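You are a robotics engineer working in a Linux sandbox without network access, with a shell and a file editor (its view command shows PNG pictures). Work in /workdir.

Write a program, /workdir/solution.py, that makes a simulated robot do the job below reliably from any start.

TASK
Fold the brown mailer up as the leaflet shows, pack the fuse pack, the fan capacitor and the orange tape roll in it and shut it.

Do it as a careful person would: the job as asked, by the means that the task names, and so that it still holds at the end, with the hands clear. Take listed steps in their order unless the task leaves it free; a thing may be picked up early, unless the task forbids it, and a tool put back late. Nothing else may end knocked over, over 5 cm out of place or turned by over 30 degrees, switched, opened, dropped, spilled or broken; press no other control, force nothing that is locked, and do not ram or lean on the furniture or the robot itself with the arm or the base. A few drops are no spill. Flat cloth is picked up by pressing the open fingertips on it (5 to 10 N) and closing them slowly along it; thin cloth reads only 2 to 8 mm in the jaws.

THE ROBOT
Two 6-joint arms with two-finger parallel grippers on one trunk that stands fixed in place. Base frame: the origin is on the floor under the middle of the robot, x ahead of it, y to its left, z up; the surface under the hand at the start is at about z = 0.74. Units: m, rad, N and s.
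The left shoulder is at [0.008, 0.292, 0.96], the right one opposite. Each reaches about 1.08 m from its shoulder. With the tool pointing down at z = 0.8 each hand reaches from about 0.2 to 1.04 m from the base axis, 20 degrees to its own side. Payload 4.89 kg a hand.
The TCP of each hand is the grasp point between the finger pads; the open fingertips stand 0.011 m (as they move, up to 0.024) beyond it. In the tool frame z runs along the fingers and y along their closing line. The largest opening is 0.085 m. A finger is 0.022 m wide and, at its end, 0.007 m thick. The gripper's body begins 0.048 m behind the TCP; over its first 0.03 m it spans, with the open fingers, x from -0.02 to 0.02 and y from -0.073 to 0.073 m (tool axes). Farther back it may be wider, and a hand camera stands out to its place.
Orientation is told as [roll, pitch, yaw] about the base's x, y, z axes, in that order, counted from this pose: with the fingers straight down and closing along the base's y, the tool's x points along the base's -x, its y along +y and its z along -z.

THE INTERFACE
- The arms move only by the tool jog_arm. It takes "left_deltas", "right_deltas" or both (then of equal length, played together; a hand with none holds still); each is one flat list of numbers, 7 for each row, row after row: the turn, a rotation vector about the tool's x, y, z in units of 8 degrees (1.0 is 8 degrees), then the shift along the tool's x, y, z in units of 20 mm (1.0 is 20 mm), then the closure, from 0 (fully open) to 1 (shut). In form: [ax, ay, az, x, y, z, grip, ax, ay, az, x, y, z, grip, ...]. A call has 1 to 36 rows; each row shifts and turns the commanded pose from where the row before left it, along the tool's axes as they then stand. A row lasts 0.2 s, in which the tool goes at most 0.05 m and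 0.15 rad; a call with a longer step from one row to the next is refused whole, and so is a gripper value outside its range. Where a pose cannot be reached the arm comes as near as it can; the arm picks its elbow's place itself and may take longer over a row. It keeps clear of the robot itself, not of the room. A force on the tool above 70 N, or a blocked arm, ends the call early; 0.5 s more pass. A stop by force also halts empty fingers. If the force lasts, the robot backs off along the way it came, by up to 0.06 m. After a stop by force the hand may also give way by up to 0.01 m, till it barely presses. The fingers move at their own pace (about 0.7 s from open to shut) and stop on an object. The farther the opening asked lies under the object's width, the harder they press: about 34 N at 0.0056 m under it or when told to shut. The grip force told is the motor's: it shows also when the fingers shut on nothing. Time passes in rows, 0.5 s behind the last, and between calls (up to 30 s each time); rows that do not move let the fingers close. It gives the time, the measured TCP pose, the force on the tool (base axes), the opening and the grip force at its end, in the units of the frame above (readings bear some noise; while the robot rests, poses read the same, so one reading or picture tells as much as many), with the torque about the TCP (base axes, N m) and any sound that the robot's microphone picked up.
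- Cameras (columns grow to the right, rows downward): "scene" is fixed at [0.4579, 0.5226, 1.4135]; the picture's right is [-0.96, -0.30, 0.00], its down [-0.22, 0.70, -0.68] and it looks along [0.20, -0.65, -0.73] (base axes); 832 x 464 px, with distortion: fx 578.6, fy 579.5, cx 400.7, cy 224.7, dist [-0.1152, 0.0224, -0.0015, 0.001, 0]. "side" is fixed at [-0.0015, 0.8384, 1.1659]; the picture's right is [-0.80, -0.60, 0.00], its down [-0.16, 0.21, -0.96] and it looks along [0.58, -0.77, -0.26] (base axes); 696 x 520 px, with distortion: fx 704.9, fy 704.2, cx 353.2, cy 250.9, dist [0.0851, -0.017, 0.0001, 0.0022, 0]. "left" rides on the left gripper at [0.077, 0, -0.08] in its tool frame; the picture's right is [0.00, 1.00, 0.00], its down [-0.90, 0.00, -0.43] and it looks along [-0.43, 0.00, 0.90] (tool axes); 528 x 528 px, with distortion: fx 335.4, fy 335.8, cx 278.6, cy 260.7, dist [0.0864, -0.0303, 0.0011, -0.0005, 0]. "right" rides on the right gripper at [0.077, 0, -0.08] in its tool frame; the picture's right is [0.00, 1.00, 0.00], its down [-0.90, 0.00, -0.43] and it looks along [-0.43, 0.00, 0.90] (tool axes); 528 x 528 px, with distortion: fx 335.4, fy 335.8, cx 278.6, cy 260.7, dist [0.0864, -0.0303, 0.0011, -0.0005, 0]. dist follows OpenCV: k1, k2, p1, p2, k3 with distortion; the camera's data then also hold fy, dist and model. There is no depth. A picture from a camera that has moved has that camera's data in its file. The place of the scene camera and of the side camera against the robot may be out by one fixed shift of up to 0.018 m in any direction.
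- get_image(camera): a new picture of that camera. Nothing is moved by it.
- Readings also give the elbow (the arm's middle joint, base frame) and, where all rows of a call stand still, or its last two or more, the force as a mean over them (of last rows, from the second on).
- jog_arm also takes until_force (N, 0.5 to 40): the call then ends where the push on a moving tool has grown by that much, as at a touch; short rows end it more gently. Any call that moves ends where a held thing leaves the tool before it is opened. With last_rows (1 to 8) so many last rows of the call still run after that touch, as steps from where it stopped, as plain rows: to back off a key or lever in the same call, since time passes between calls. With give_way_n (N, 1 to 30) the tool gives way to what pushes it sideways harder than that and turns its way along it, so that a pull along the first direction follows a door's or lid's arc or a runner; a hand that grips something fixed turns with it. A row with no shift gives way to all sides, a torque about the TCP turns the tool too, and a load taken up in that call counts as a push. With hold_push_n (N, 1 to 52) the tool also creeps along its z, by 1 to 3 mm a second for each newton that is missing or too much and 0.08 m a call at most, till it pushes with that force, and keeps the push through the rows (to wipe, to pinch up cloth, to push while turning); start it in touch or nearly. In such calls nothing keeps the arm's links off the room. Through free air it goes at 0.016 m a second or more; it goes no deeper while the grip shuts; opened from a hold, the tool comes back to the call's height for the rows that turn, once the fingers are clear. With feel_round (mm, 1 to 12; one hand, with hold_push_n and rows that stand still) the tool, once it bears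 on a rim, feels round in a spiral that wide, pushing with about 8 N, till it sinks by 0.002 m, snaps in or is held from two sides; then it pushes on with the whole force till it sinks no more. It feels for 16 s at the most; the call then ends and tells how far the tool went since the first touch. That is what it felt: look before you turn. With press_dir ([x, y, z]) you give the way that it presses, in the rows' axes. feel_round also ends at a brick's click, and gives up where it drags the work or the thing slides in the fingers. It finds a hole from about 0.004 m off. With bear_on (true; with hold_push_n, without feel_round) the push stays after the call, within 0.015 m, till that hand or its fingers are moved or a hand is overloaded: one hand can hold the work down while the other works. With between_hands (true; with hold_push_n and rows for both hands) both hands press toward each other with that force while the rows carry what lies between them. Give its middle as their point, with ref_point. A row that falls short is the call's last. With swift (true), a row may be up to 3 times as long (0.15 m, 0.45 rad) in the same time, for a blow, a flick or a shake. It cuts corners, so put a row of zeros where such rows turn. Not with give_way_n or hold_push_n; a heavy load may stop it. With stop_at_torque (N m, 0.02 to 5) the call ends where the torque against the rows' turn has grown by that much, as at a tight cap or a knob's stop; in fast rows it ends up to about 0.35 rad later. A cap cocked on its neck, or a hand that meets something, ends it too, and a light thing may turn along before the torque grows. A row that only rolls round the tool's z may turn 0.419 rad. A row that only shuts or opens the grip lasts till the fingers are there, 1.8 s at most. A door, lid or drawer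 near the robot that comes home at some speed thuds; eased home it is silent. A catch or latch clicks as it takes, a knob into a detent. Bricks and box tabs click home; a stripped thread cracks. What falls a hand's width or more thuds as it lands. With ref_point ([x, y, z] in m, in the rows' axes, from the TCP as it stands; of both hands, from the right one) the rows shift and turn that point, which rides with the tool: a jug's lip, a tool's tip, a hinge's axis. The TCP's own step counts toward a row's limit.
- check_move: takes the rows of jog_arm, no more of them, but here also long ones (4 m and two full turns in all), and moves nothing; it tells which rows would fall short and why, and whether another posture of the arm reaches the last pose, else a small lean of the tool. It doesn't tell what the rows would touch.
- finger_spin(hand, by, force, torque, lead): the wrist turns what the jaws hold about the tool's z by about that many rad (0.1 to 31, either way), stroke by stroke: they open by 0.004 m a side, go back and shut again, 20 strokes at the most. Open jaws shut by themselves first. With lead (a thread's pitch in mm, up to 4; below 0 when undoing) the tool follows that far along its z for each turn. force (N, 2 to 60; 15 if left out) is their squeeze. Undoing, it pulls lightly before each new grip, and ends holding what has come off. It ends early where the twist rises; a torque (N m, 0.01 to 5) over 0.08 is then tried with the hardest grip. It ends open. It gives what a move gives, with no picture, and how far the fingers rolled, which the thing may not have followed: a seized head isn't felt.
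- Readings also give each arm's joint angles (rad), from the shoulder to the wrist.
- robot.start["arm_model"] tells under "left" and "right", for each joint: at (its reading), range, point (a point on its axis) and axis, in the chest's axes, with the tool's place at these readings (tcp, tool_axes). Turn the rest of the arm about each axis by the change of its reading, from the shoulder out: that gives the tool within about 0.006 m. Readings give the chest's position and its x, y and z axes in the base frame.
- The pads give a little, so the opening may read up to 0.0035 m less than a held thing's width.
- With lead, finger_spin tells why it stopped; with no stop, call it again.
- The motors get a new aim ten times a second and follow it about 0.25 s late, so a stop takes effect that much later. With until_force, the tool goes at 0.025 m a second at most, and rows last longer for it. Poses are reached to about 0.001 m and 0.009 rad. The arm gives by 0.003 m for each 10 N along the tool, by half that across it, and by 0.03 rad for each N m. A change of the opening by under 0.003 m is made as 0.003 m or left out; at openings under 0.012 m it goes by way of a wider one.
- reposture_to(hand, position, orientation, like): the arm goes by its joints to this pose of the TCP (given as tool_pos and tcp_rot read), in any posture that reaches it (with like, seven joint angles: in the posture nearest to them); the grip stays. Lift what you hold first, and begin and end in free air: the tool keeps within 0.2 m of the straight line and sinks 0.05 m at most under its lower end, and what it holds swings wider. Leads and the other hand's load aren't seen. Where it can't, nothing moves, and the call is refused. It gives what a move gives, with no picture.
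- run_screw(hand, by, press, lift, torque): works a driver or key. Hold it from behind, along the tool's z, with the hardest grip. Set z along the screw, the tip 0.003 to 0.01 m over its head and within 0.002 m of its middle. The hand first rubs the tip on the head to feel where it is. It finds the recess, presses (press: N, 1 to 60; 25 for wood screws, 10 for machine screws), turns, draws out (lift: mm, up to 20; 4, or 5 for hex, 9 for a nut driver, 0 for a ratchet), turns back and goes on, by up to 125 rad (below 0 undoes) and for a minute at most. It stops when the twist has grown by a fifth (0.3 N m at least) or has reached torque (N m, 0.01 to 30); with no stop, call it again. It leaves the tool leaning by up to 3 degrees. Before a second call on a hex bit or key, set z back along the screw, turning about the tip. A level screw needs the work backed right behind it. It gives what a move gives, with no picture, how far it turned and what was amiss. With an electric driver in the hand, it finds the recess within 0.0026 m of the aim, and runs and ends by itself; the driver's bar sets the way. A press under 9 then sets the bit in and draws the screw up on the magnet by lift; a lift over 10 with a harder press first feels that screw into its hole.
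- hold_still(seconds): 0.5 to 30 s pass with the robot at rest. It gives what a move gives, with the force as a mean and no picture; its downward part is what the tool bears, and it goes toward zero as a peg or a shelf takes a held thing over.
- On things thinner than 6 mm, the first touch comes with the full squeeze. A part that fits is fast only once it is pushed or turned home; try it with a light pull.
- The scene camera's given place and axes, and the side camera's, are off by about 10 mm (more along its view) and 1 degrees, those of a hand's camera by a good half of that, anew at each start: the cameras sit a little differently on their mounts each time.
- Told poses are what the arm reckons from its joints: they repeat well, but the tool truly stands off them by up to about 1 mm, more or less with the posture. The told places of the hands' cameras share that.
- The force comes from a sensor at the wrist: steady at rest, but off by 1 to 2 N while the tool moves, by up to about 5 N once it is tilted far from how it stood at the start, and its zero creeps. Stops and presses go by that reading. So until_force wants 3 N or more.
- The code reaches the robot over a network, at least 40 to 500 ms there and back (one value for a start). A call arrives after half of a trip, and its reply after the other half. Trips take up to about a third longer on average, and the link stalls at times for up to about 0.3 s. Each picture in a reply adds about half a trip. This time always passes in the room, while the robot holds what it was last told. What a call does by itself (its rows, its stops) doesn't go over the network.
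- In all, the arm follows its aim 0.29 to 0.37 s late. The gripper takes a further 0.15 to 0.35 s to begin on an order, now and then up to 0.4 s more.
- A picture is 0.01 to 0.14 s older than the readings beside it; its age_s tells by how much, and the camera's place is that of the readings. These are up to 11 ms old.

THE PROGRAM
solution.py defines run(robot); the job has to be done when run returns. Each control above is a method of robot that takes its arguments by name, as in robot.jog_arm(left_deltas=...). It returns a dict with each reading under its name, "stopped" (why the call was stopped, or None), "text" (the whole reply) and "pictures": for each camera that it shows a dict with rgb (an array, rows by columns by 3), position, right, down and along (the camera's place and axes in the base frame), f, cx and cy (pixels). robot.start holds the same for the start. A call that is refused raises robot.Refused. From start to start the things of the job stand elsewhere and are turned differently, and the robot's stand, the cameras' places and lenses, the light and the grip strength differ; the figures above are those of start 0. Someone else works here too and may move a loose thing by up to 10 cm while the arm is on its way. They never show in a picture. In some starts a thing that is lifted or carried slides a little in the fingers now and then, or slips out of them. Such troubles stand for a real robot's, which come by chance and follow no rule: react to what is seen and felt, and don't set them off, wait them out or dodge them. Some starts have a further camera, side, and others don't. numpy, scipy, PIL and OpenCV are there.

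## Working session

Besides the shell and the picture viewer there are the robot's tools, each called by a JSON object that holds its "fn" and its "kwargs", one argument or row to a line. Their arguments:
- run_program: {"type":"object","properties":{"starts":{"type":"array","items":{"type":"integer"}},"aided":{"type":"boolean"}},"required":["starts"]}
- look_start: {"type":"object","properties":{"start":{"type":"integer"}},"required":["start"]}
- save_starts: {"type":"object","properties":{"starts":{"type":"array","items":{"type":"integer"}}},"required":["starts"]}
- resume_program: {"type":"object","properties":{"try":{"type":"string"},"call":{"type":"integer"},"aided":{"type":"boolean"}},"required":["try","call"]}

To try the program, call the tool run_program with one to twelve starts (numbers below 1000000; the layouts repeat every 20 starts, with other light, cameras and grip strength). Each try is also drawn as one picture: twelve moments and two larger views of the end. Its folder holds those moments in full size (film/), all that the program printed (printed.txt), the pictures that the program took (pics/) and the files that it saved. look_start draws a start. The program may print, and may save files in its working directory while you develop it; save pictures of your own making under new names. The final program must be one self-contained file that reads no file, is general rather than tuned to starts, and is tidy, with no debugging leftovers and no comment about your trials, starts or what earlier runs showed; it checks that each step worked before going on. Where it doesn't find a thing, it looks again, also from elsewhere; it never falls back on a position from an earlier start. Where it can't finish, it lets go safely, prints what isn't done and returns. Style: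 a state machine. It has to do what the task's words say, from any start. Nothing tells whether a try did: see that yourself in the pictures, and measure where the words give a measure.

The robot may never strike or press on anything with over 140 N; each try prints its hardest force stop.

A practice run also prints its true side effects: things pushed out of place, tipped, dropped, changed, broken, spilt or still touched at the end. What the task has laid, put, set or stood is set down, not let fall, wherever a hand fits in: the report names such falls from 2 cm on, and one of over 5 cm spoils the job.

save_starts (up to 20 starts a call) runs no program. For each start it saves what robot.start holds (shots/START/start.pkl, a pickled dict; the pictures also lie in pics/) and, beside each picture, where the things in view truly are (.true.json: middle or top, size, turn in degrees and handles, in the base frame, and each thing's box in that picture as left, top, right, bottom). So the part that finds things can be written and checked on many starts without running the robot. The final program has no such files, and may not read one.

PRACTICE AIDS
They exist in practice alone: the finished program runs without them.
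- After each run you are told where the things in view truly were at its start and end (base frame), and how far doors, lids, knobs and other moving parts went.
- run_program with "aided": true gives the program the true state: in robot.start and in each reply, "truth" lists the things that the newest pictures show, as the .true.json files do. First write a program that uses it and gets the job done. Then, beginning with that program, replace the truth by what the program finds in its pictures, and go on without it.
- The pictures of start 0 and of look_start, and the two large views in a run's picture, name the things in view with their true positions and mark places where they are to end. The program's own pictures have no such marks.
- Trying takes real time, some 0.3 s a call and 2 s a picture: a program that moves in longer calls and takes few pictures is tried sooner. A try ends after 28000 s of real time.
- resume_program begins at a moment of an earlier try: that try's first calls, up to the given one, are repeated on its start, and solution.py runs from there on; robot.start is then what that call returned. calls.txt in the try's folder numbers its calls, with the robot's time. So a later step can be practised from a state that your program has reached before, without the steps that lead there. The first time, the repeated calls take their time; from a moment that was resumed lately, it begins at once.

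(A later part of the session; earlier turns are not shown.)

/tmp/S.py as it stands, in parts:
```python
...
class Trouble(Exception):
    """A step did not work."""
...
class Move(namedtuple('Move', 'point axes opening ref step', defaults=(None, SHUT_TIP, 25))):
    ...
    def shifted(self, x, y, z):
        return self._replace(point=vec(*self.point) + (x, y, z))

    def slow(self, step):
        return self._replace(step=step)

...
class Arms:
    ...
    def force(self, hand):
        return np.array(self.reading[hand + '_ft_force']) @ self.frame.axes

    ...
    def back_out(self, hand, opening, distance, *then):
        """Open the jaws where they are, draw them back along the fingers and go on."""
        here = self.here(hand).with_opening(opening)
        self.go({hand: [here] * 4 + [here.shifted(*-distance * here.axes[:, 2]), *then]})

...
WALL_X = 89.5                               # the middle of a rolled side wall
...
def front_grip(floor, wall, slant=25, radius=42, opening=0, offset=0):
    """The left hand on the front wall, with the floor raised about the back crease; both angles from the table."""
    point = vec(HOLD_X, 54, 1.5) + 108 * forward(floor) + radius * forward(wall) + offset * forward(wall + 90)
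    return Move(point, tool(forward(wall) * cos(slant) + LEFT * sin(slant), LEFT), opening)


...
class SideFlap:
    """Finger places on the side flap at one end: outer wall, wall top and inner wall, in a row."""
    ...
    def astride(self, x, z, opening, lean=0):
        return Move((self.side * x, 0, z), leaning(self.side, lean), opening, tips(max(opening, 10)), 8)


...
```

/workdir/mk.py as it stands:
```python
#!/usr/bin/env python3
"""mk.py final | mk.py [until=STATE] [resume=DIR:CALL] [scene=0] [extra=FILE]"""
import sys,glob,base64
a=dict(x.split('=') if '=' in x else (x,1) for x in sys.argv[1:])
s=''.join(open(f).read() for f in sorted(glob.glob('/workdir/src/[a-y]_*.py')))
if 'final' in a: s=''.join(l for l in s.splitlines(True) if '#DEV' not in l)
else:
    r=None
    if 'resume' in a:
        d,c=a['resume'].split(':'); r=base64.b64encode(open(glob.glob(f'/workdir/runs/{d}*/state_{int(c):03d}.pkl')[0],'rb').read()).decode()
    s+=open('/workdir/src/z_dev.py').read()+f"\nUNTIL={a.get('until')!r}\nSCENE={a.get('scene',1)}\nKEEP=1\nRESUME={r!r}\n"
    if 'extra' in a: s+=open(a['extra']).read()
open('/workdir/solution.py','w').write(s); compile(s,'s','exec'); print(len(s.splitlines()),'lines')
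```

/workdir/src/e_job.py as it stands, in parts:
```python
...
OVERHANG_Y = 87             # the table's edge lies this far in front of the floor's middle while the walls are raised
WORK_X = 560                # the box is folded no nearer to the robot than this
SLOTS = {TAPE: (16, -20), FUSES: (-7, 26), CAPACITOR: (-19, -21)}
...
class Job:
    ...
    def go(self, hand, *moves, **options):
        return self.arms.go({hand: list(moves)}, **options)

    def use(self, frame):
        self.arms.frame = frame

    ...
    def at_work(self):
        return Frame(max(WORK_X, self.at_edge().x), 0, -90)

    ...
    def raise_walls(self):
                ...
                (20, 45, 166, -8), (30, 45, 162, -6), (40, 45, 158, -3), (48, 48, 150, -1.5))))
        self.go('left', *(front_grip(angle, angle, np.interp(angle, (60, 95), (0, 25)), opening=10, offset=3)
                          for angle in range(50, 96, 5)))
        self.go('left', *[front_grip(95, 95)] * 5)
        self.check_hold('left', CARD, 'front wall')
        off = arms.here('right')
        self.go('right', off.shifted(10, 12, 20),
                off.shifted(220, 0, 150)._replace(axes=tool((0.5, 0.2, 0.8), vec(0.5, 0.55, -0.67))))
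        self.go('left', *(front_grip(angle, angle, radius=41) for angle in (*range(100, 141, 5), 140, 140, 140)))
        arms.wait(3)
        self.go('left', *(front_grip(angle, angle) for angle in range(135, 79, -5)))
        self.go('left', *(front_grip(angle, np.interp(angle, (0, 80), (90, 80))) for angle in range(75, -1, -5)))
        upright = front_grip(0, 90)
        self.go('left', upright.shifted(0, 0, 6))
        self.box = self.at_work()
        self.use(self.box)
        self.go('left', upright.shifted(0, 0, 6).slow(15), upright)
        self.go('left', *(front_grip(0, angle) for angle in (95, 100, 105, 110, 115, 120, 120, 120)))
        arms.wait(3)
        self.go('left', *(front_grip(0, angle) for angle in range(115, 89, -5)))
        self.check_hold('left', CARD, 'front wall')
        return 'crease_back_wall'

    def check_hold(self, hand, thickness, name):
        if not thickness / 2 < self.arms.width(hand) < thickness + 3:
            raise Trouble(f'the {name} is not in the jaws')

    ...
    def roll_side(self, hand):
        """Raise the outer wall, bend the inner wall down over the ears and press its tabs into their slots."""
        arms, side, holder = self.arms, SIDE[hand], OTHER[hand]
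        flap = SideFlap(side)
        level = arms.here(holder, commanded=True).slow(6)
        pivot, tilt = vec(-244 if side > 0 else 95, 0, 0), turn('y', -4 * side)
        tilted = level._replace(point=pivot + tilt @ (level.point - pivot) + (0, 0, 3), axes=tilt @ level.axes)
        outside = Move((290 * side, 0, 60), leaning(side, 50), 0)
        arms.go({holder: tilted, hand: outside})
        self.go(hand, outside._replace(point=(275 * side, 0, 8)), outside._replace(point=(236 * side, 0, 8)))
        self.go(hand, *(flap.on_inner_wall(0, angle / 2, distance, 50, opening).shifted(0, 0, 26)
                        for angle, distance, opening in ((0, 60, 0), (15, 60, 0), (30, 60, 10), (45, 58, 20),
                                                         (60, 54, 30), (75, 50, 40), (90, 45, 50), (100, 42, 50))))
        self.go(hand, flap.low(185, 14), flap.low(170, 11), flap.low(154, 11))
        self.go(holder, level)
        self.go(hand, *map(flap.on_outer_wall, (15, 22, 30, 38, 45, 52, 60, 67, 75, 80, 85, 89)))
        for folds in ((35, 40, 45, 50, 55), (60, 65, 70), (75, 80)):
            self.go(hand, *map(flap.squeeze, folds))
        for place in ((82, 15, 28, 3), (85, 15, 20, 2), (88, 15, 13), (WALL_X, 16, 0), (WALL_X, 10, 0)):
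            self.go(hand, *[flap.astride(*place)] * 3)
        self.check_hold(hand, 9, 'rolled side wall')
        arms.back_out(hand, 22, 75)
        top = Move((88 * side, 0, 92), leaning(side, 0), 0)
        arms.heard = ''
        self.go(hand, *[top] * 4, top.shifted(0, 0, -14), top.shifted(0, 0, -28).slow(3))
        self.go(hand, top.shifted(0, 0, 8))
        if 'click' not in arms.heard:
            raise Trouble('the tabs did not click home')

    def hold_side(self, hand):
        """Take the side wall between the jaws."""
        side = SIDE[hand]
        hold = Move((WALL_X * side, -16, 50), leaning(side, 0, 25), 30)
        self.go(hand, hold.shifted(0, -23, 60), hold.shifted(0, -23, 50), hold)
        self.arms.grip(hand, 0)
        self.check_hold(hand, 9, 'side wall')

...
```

```bash
cd /workdir; python3 - <<'E'
import re
p='src/e_job.py'; s=open(p).read()
s=s.replace("""        self.go('left', *(front_grip(angle, angle, radius=41) for angle in (*range(100, 141, 5), 140, 140, 140)))
""","""        self.box = self.box._replace(x=np.clip(FLIP_X, self.box.x - 100, self.box.x))
        self.use(self.box)
        self.go('left', front_grip(95, 95).slow(10))
        self.go('left', *(front_grip(angle, angle, radius=41) for angle in (*range(100, 141, 5), 140, 140, 140)))
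        self.go('left', front_grip(140, 140, radius=41))
""".replace("        self.go('left', front_grip(140, 140, radius=41))\n",""))
s=s.replace("""        self.go('left', *(front_grip(angle, angle) for angle in range(135, 79, -5)))
""","""        self.go('left', *(front_grip(angle, angle) for angle in range(135, 79, -5)))
        self.box = self.at_work()
        self.use(self.box)
        self.go('left', front_grip(80, 80).slow(12))
""")
s=s.replace("""        upright = front_grip(0, 90)
        self.go('left', upright.shifted(0, 0, 6))
        self.box = self.at_work()
        self.use(self.box)
        self.go('left', upright.shifted(0, 0, 6).slow(15), upright)
""","")
s=s.replace("WORK_X = 560 ","FLIP_X = 500                # the floor is tipped over no farther from the robot than this\nWORK_X = 560 ")
old=s[s.index("        for place in ((82, 15, 28, 3)"):s.index("    def hold_side")]
new='''        for place in ((82, 15, 28, 3), (85, 15, 20, 2), (88, 15, 13), (WALL_X, 16, 0)):
            self.go(hand, *[flap.astride(*place)] * 3)
        self.check_hold(hand, 9, 'rolled side wall')
        for depth in range(10, -10, -3):
            self.go(hand, *[flap.astride(WALL_X, depth, 0)] * 3)
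            if arms.heard.count('click') >= 2 or arms.force(hand)[2] > 50:
                break
        self.go(hand, flap.astride(WALL_X, 17, 0))
        arms.back_out(hand, 22, 75)
        if 'click' not in arms.heard:
            raise Trouble('the tabs did not click home')

'''
s=s.replace(old,new)
s=s.replace("""        flap = SideFlap(side)
        level""","""        flap, arms.heard = SideFlap(side), ''
        level""")
open(p,'w').write(s)
E
./mk.py resume=040_start0:117
```

```text
1270 lines
```

{"fn": "resume_program", "kwargs": {
  "try": "runs/040_start0",
  "call": 117,
  "aided": true
}}

```text
start 0: the program ran to its end; ended at 771 s after 184 calls; force stops 0; side effects: none; picture: runs/041_start0/film.png
truly, at the start (base frame, m): brown mailer middle [0.702, -0.205, 0.741], turned -40.0 degrees; fuse pack middle [0.553, 0.174, 0.749], turned 85.0 degrees; brown mailer inside top [0.704, -0.202, 0.743], turned -40.0 degrees; fan capacitor middle [0.647, -0.406, 0.749], turned -152.0 degrees; orange tape roll middle [0.815, -0.445, 0.749], turned 2.0 degrees; brown mailer left inner wall middle [0.541, -0.072, 0.741], turned to 0.0 degrees (shut 90.0, open 0.0); brown mailer left wall top middle [0.571, -0.097, 0.741], turned to 0.0 degrees (shut 90.0, open 0.0); brown mailer left back ear middle [0.671, -0.064, 0.741], turned to 0.0 degrees (shut 90.0, open 0.0); brown mailer left lid wing middle [0.731, 0.002, 0.741], turned to 0.0 degrees (shut 90.0, open 0.0); brown mailer left outer wall middle [0.601, -0.122, 0.741], turned to -0.0 degrees (shut 90.0, open 0.0); brown mailer right front ear middle [0.733, -0.346, 0.741], turned to -0.0 degrees (shut 90.0, open 0.0); brown mailer front wall middle [0.644, -0.275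, 0.741], turned to 0.0 degrees (shut 90.0, open 0.0); brown mailer left front ear middle [0.557, -0.201, 0.741], turned to -0.0 degrees (shut 90.0, open 0.0); brown mailer back wall middle [0.759, -0.135, 0.741], turned to -0.0 degrees (shut 90.0, open 0.0); brown mailer lid middle [0.816, -0.067, 0.741], turned to -0.0 degrees (shut 90.0, open 0.0)
truly, at the end (base frame, m): brown mailer middle [0.56, -0.001, 0.741], turned -90.0 degrees; fuse pack middle [0.588, 0.005, 0.752], turned 90.0 degrees; brown mailer inside top [0.564, -0.001, 0.743], turned -90.0 degrees; fan capacitor middle [0.54, 0.017, 0.752], turned -89.0 degrees; orange tape roll middle [0.542, -0.048, 0.752], turned 6.0 degrees; brown mailer right wall top middle [0.561, -0.091, 0.815], turned to 75.9 degrees (shut 90.0, open 0.0); brown mailer left wall top middle [0.56, 0.089, 0.815], turned to 81.9 degrees (shut 90.0, open 0.0); brown mailer right front ear middle [0.53, -0.091, 0.777], turned to 89.7 degrees (shut 90.0, open 0.0); brown mailer right outer wall middle [0.561, -0.094, 0.778], turned to 89.8 degrees (shut 90.0, open 0.0); brown mailer left front ear middle [0.529, 0.089, 0.777], turned to 89.5 degrees (shut 90.0, open 0.0); brown mailer left outer wall middle [0.56, 0.093, 0.778], turned to 89.7 degrees (shut 90.0, open 0.0); brown mailer right inner wall middle [0.561, -0.087, 0.78], turned to 103.4 degrees (shut 90.0, open 0.0); brown mailer right lid wing middle [0.562, -0.081, 0.786], turned to 94.0 degrees (shut 90.0, open 0.0); brown mailer left inner wall middle [0.56, 0.085, 0.78], turned to 97.5 degrees (shut 90.0, open 0.0); brown mailer left lid wing middle [0.561, 0.079, 0.786], turned to 93.7 degrees (shut 90.0, open 0.0); brown mailer right back ear middle [0.59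, -0.091, 0.776], turned to 89.5 degrees (shut 90.0, open 0.0)
truly, parts that move: brown mailer left inner wall turns from 90 (shut) to 0 (open) degrees: 0 at the start, 0 to 105.9 on the way, 97.5 at the end; brown mailer left wall top turns from 90 (shut) to 0 (open) degrees: 0 at the start, 0 to 99.1 on the way, 81.9 at the end; brown mailer left back ear turns from 90 (shut) to 0 (open) degrees: 0 at the start, -12 to 169.4 on the way, 89.5 at the end; brown mailer left lid wing turns from 90 (shut) to 0 (open) degrees: 0 at the start, 0 to 163.8 on the way, 93.7 at the end; brown mailer left outer wall turns from 90 (shut) to 0 (open) degrees: -0 at the start, -2.4 to 90.5 on the way, 89.7 at the end; brown mailer right front ear turns from 90 (shut) to 0 (open) degrees: -0 at the start, -0 to 170.4 on the way, 89.7 at the end; brown mailer front wall turns from 90 (shut) to 0 (open) degrees: 0 at the start, 0 to 119.1 on the way, 89.3 at the end; brown mailer left front ear turns from 90 (shut) to 0 (open) degrees: -0 at the start, -0 to 168.1 on the way, 89.5 at the end
The mailer is folded, packed and shut.
```

```bash
cd /workdir; ./lg 041 'roll_side:10[23]|==|shut|put_in|push_aside|set_down' 75 190 | grep -v 'roll_side:102[0-7]' | cut -c1-200 | tail -48
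```

```text
168 roll_side:1031 l[-91 0 15]e[-1 0 -2]w9.2/34 F[-4 0 -2][5 1 0] lfe90 lbe90 lo90 lt81 li99 rfe90 rbe90 ro90 rt78 ri102 |[0 0 2] y0 t0 
169 roll_side:1032 l[-90 0 90]e[0 0 -1]w22.0/0 F[0 -1 -2][1 1 0] lfe90 lbe90 lo90 lt81 li98 rfe90 rbe90 ro90 rt78 ri102 |[-1 0 2] y0 t0 
== pack after call 173 box [560 0 -90] edge [448 0 0] lfe90 lbe90 lo90 lt81 li98 rfe90 ro90 rt77 ri102 |[-1 0 1] y0 t0 {'fuse': '[697 334 0]', 'oran': '[807 -440 90]', 'fan ': '[675 -437 0]'
190 put_in:1112 r[815 -445 31]e[0 0 0]w52.0/19 F[-1 0 -1][0 -1 0] lfe90 lbe90 lo90 lt81 li98 rbe90 ro90 rt77 |[0 -1 1] y-0 t0 
192 put_in:1118 r[16 -21 33]e[0 1 0]w52.0/19 F[0 -1 -1][1 0 0] F90 B89 L-7 lfe90 lt81 li98 rfe90 rbe90 ro90 rt77 ri102 |[0 -1 1] y-0 t0 
193 set_down:924 r[16 -20 8]e[0 0 2]w52.0/19 F[0 0 -1][0 0 1] F90 B89 lfe90 lo90 lt81 li98 rfe90 rbe90 ro90 rt77 ri102 |[0 -1 1] y-0 t0 stopped in row 7 (right hand): TOUCH
194 set_down:925 r[16 -20 6]e[0 0 0]w58.0/0 F[0 -1 -1][0 0 0] F90 B89 lfe90 lo90 lt81 li98 rfe90 rbe90 ro90 rt77 ri102 |[0 -1 1] y-0 t0 
195 push_aside:1132 r[-27 -20 32]e[0 0 0]w0.0/25 F[0 -1 -1][1 0 0] F90 B89 L-7 lfe90 lbe90 lo90 lt81 li98 rfe90 rt77 ri102 |[0 -1 1] y-0 t0 
196 push_aside:1133 r[-26 -20 8]e[1 0 0]w0.0/26 F[0 -1 -1][1 1 1] F90 B89 lfe90 lbe90 lo90 lt81 li98 rfe90 ro90 rt77 ri102 |[0 -1 1] y-0 t0 
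197 push_aside:1134 r[7 -20 8]e[1 0 0]w0.0/26 F[0 -1 -1][0 0 0] F90 B89 lfe90 lo90 lt81 li98 rfe90 rbe90 ro90 rt77 ri102 |[0 -1 1] y-0 t0 
198 push_aside:1135 r[1 -20 8]e[0 0 0]w0.0/25 F[0 -1 -1][1 0 0] F90 B89 lfe90 lo90 lt81 li98 rfe90 rbe90 ro90 rt77 ri102 |[0 -1 1] y-0 t0 
199 put_in:1123 r[16 -20 125]e[0 0 0]w0.0/26 F[0 -1 -1][0 1 0] F90 B89 L-7 lt81 rfe90 rbe90 ro90 rt77 ri102 |[0 -1 1] y-0 t0 
200 put_in:1124 r[216 -51 185]e[0 -1 0]w0.0/26 F[0 -1 -1][1 1 0] F90 B89 L-7 lt81 rfe90 rbe90 ro90 rt77 ri102 |[0 -1 1] y-0 t0 
== pack after call 202 box [561 1 -90] edge [448 0 0] lfe90 lbe90 lo90 lt81 li98 rfe90 ro90 rt77 ri102 |[0 -1 1] y-0 t0 {'fuse': '[696 331 0]', 'oran': '[816 -445 -45]', 'fan ': '[686 -442 0
221 put_in:1112 l[695 332 18]e[-1 0 0]w68.8/16 F[-2 0 -2][0 0 0] B89 L-7 lfe90 lbe90 lo90 lt81 li98 rt77 |[-1 -1 1] y-0 t0 
223 put_in:1118 l[-7 23 36]e[0 -1 0]w68.8/17 F[0 -1 -2][0 0 0] F90 B89 L-7 lfe90 lbe90 lo90 lt81 li98 rbe90 rt77 ri102 |[-1 -1 1] y-0 t0 
224 set_down:924 l[-7 26 12]e[0 0 3]w68.8/17 F[0 -1 -1][0 0 0] F90 B89 L-7 lfe90 lbe90 lo90 lt81 li98 rbe90 ro90 ri102 |[-1 -1 1] y-0 t0 stopped in row 7 (left hand): TOUCH
225 set_down:925 l[-7 28 6]e[0 0 0]w76.5/0 F[0 -2 -1][0 0 0] F90 B89 L-7 lfe90 lbe90 lo90 lt81 li98 rbe90 ro90 ri102 |[-1 -1 1] y-0 t0 
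226 put_in:1123 l[-7 0 125]e[0 0 0]w76.5/0 F[0 -1 -2][0 0 0] F90 B89 L-7 lfe90 lo90 lt81 li98 rt77 |[-1 -1 1] y-0 t0 
227 put_in:1124 l[-207 -30 185]e[0 0 0]w76.5/0 F[1 -1 -1][0 0 1] F90 B89 L-7 lfe90 lbe90 lo90 lt81 li98 rt77 |[-1 -1 1] y-0 t0 
== pack after call 229 box [561 0 -90] edge [448 0 0] lfe90 lbe90 lo90 lt81 li98 rfe90 ro90 rt77 ri102 |[-1 -1 1] y-0 t0 {'fuse': '[696 332 0]', 'fan ': '[685 -442 0]'} 67 {'oran': '[45 -20]
246 put_in:1112 r[685 -443 15]e[1 -1 0]w46.7/19 F[0 0 -1][0 0 0] lfe90 lo90 lt81 li98 rfe90 rbe90 ro90 rt77 ri102 |[-1 -1 1] y-0 t0 
248 put_in:1118 r[-19 -23 35]e[0 0 2]w46.7/18 F[0 -1 -1][0 1 1] F90 B89 L-7 lfe90 lbe90 lo90 lt81 li98 rfe90 rt77 ri102 |[-1 -1 1] y-0 t0 
249 set_down:924 r[-19 -21 9]e[0 0 3]w46.7/19 F[0 0 -1][0 1 1] F90 B89 lfe90 lbe90 lo90 lt81 li98 rfe90 ro90 rt77 ri102 |[-1 -1 1] y-0 t0 stopped in row 8 (right hand): TOUCH
250 set_down:925 r[-19 -21 7]e[0 0 0]w53.2/0 F[0 -1 -1][1 1 0] F90 B89 lfe90 lbe90 lo90 lt81 li98 rfe90 ro90 rt77 ri102 |[-1 -1 1] y-0 t0 
251 put_in:1123 r[-19 -22 125]e[0 -1 0]w53.2/0 F[0 0 -1][0 1 0] F90 B89 L-7 lfe90 lbe90 lo90 lt81 li98 rt77 |[-1 -1 1] y-0 t0 
252 put_in:1124 r[180 -52 186]e[-1 0 1]w53.2/0 F[0 -1 -1][1 1 0] F90 B89 L-7 lt81 rfe90 rbe90 ro90 rt77 ri102 |[-1 -1 1] y-0 t0 
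== pack after call 254 box [561 0 -90] edge [448 0 0] lfe90 lbe90 lo90 lt81 li98 rfe90 ro90 rt77 ri102 |[-1 -1 1] y-0 t0 {'fan ': '[684 -442 0]'} 62 {'fuse': '[-6 27]', 'oran': '[44 -19]', '
== wings after call 259 box [561 0 -89] edge [448 0 0] lfe90 lbe90 lo90 lt81 li98 rfe90 ro90 rt77 ri102 |[-1 -1 1] y-1 t0 {'fan ': '[684 -442 0]'} 63 {'fuse': '[-5 28]', 'oran': '[47 -19]', 
== tuck after call 275 box [561 0 -89] edge [448 0 0] F90 B89 L-9 lfe90 lbe90 lo90 lt82 li99 lw94 rt76 rw94 |[1 -1 2] y0 t0 {'fan ': '[684 -442 0]'} 63 {'fuse': '[-5 28]', 'oran': '[47 -19]'
== shut after call 282 box [561 0 -89] edge [448 0 0] F90 B91 L-8 T51 lfe90 lbe90 lo90 lt82 li99 lw94 rw94 |[1 -1 2] y-1 t0 {'fan ': '[684 -442 0]'} 63 {'fuse': '[-5 28]', 'oran': '[47 -19]'
283 shut:1166 l[-149 -20 150]e[1 0 0]w28.4/0 F[-3 0 -4][3 3 -1] F90 L-8 T51 lfe90 lbe90 lo90 lt82 li98 lw94 rt76 rw94 |[1 -1 1] y-1 t0 
284 shut:1167 l[-91 0 75]e[0 0 3]w29.1/3 F[-3 0 4][3 2 -1] F90 B91 L-8 T51 lfe90 lbe90 lo90 lt82 li98 lw94 rw94 |[1 -1 1] y-1 t0 
285 shut:1168 l[-102 0 62]e[1 0 7]w31.2/9 F[-1 -2 18][3 2 -1] F90 B91 L-8 T51 lfe90 lbe90 lo90 lt82 li98 lw94 rw94 |[1 -1 2] y-1 t0 
286 shut:1168 l[-102 0 61]e[1 1 8]w33.2/10 F[-2 0 18][3 2 -1] F90 B91 L-8 T51 lfe90 lbe90 lo90 lt82 li98 lw94 rw94 |[1 -1 1] y-1 t0 
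287 shut:1170 r[45 109 140]e[0 -1 0]w0.0/28 F[-2 0 18][1 -1 -1] F90 B91 L-8 T51 lfe90 lbe90 lo90 lt82 li98 lw94 rw94 |[1 -1 1] y-1 t0 
288 shut:1171 r[19 1 138]e[0 0 1]w0.0/27 F[-2 0 18][2 0 2] B91 L43 T51 lfe90 lbe90 lo90 lt82 li98 lw94 rt76 rw94 |[1 -1 1] y-1 t0 
289 shut:1172 r[18 21 189]e[0 0 1]w0.0/27 F[-3 0 18][2 -1 -1] F90 B91 L20 T50 lfe90 lbe90 lo90 lt82 li98 lw94 rw94 |[1 -1 1] y-1 t0 
290 shut:1174 r[0 3 167]e[0 0 0]w65.6/0 F[-3 -1 18][0 -1 0] F90 B91 L20 T50 lfe90 lbe90 lo90 lt82 li98 lw94 rw94 |[1 -1 1] y-1 t0 
291 shut:1177 r[0 -26 138]e[0 0 0]w62.0/1 F[-3 0 18][-1 1 2] F90 L40 T57 lfe90 lbe90 lo90 lt82 li98 lw94 rt76 rw94 |[1 -1 1] y-1 t0 
292 shut:1177 r[0 -24 129]e[0 0 1]w53.6/2 F[-3 0 18][2 -1 3] F90 L43 T80 lfe90 lbe90 lo90 lt82 li98 lw94 rt76 rw94 |[1 -1 1] y-1 t0 
293 shut:1177 r[0 -18 124]e[0 0 1]w44.8/2 F[-2 0 18][2 -1 4] F90 L44 T104 lfe90 lbe90 lo90 lt82 li98 lw94 rt76 rw94 |[1 -1 1] y-1 t0 
294 shut:1177 r[0 -15 122]e[0 0 1]w39.2/1 F[-3 0 18][1 -2 3] F90 L45 T116 lfe90 lbe90 lo90 lt82 li98 lw94 rt76 rw94 |[1 -1 1] y-1 t0 
295 shut:1177 r[0 -27 94]e[0 0 1]w39.6/2 F[-2 0 18][1 -1 3] F90 L64 T116 lfe90 lbe90 lo90 lt82 li98 lw94 rt76 rw94 |[1 -1 1] y-1 t0 
296 shut:1179 r[0 -27 74]e[0 0 1]w38.0/0 F[-2 0 18][0 2 3] F89 L90 T89 lfe90 lbe90 lo90 lt82 li98 lw94 rt76 rw94 |[1 -1 1] y-1 t0 
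298 shut:1182 r[0 -46 131]e[0 1 -1]w37.6/0 F[-3 0 18][0 1 0] F89 B91 L91 T89 lfe90 lbe90 lo90 lt82 li98 lw94 rt76 |[1 -1 1] y-1 t0 
299 shut:1183 l[-162 0 151]e[0 0 0]w30.4/0 F[-3 0 -3][0 1 0] F89 L91 T89 lfe90 lt82 li98 lw94 rfe90 rt76 ri103 rw94 |[1 -1 1] y-1 t0 
== end 301 lfe90 lo90 lt82 li98 lw94 rfe90 rbe90 ro90 rt76 ri103 rw94 |[1 -1 1] y-1 t0
```

View /workdir/runs/041_start0/film.png

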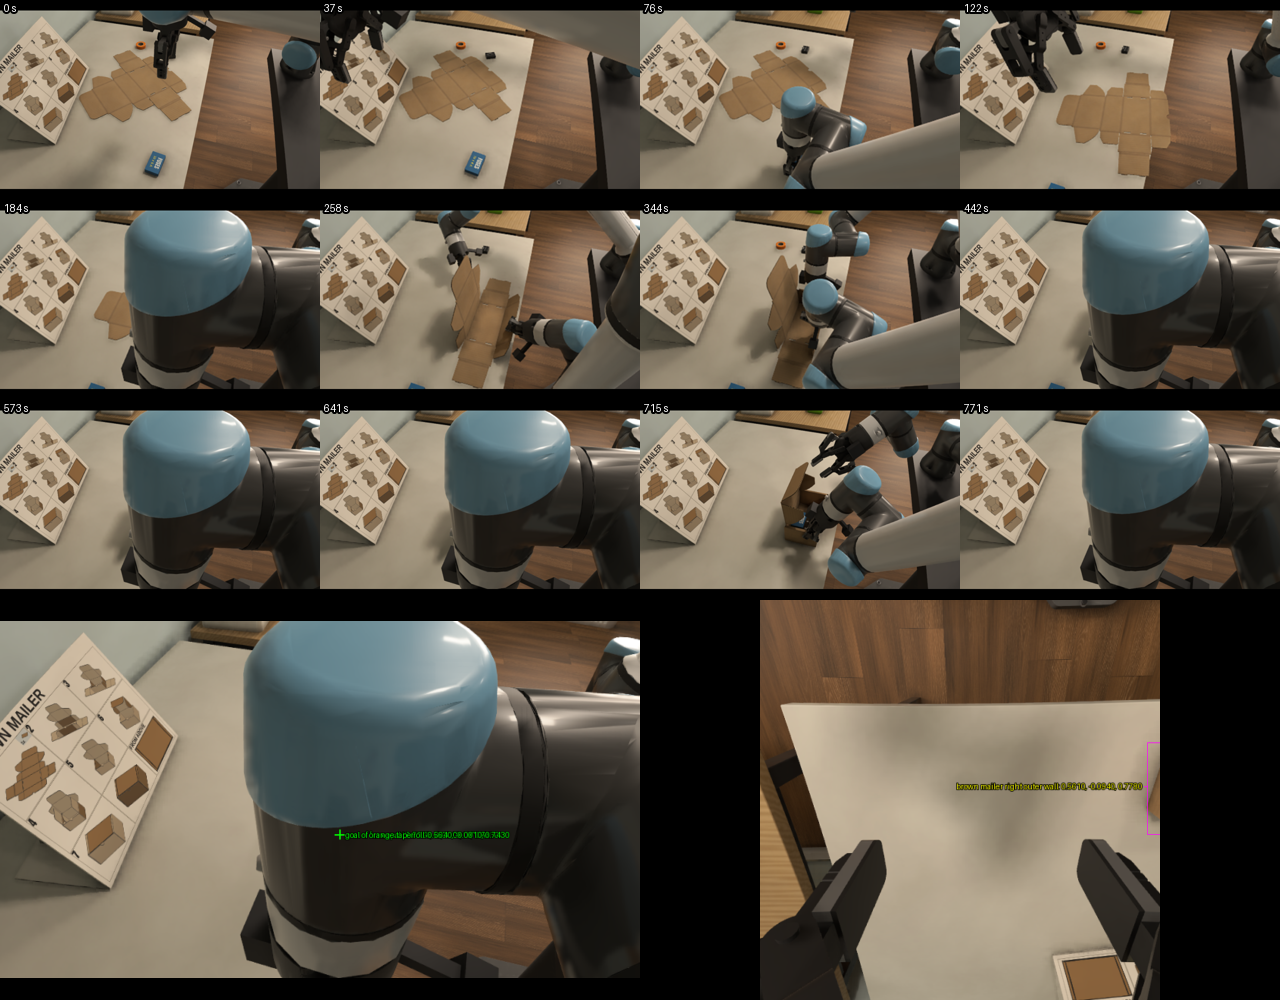

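```bash
cd /workdir; ./lg 041 'roll_side:10(2[5-9]|3)' 75 170 | cut -c1-170 | sed 's/lfe90 lbe90 //; s/rfe90 rbe90 //'
```

```text
## 041_start0: The mailer is folded, packed and shut.
127 roll_side:1025 r[82 0 15]e[0 0 0]w26.8/0 F[0 1 1][0 0 0] F90 B82 lbe-12 rfe90 rbe89 ro89 rt77 ri88 |[-1 1 2] y0 t0 
128 roll_side:1025 r[85 0 14]e[0 0 -1]w20.0/1 F[0 1 0][-2 1 0] F90 B82 lbe-12 rfe89 rbe89 ro89 rt77 ri94 |[-1 1 2] y0 t0 
129 roll_side:1025 r[88 1 15]e[0 1 0]w13.2/3 F[1 2 -1][-2 -1 1] F90 B82 lbe-12 ro90 rt70 ri107 |[-1 1 2] y0 t0 
130 roll_side:1025 r[89 0 15]e[0 0 -1]w9.2/26 F[0 1 0][0 1 0] F90 B82 lbe-12 ro90 rt69 ri111 |[-1 1 2] y0 t0 
131 roll_side:1028 r[89 0 15]e[0 0 5]w9.2/26 F[0 1 -1][-2 -1 10] F90 B82 lbe-12 ro90 rt69 ri111 |[-1 1 2] y0 t0 
132 roll_side:1028 r[89 0 15]e[0 0 8]w9.2/26 F[0 2 -1][-1 -3 19] F90 B82 lbe-12 ro90 rt69 ri111 |[-1 1 2] y0 t0 
133 roll_side:1028 r[89 1 15]e[0 1 11]w9.2/26 F[0 2 -2][3 -4 25] F90 B82 lbe-12 ro90 rt71 ri109 |[-1 1 2] y0 t0 
134 roll_side:1028 r[89 1 14]e[-1 1 13]w9.2/26 F[1 3 -2][1 -6 30] F90 B82 lbe-12 ro90 rt74 ri106 |[-1 1 2] y0 t0 
135 roll_side:1028 r[89 2 11]e[-1 2 13]w9.2/26 F[0 2 -2][1 -6 31] F90 B82 lbe-12 ro90 rt78 ri103 |[-1 1 2] y0 t0 
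136 roll_side:1028 r[89 2 9]e[-1 2 14]w9.2/26 F[0 2 -2][2 -4 31] F90 B82 lbe-12 ro90 rt80 ri100 |[-1 1 2] y0 t0 heard: click, click
137 roll_side:1031 r[91 1 14]e[1 1 -3]w9.2/26 F[-3 -2 5][2 3 -7] F90 B86 lbe-12 ro90 rt80 ri100 |[1 1 5] y0 t1 
138 roll_side:1032 r[91 0 88]e[1 0 -1]w22.4/0 F[-1 0 -1][1 0 0] F90 B88 L-7 ro90 rt79 ri100 |[-1 1 2] y0 t0 
163 roll_side:1025 l[-82 0 16]e[0 0 1]w28.4/2 F[0 0 2][0 1 0] lfe93 lbe93 lo90 lt99 li62 ro90 rt78 ri102 |[-1 0 2] y0 t0 
164 roll_side:1025 l[-85 0 16]e[0 0 1]w23.6/16 F[-1 0 4][1 2 -1] lfe89 lbe89 lo89 lt88 li78 ro90 rt78 ri102 |[-1 0 2] y0 t0 
165 roll_side:1025 l[-89 0 16]e[-1 0 1]w13.6/8 F[-3 -2 5][4 1 -1] lo90 lt70 li106 ro90 rt78 ri102 |[0 0 2] y0 t0 
166 roll_side:1025 l[-91 0 15]e[-1 0 -1]w9.2/34 F[-3 0 -1][4 1 0] lo90 lt81 li99 ro90 rt78 ri102 |[0 0 2] y0 t0 heard: click, click
167 roll_side:1028 l[-90 0 14]e[-1 0 4]w9.2/34 F[-5 -6 14][5 2 0] lo90 lt81 li99 ro90 rt78 ri102 |[0 0 2] y0 t0 
168 roll_side:1031 l[-91 0 15]e[-1 0 -2]w9.2/34 F[-4 0 -2][5 1 0] lo90 lt81 li99 ro90 rt78 ri102 |[0 0 2] y0 t0 
169 roll_side:1032 l[-90 0 90]e[0 0 -1]w22.0/0 F[0 -1 -2][1 1 0] lo90 lt81 li98 ro90 rt78 ri102 |[-1 0 2] y0 t0 
```

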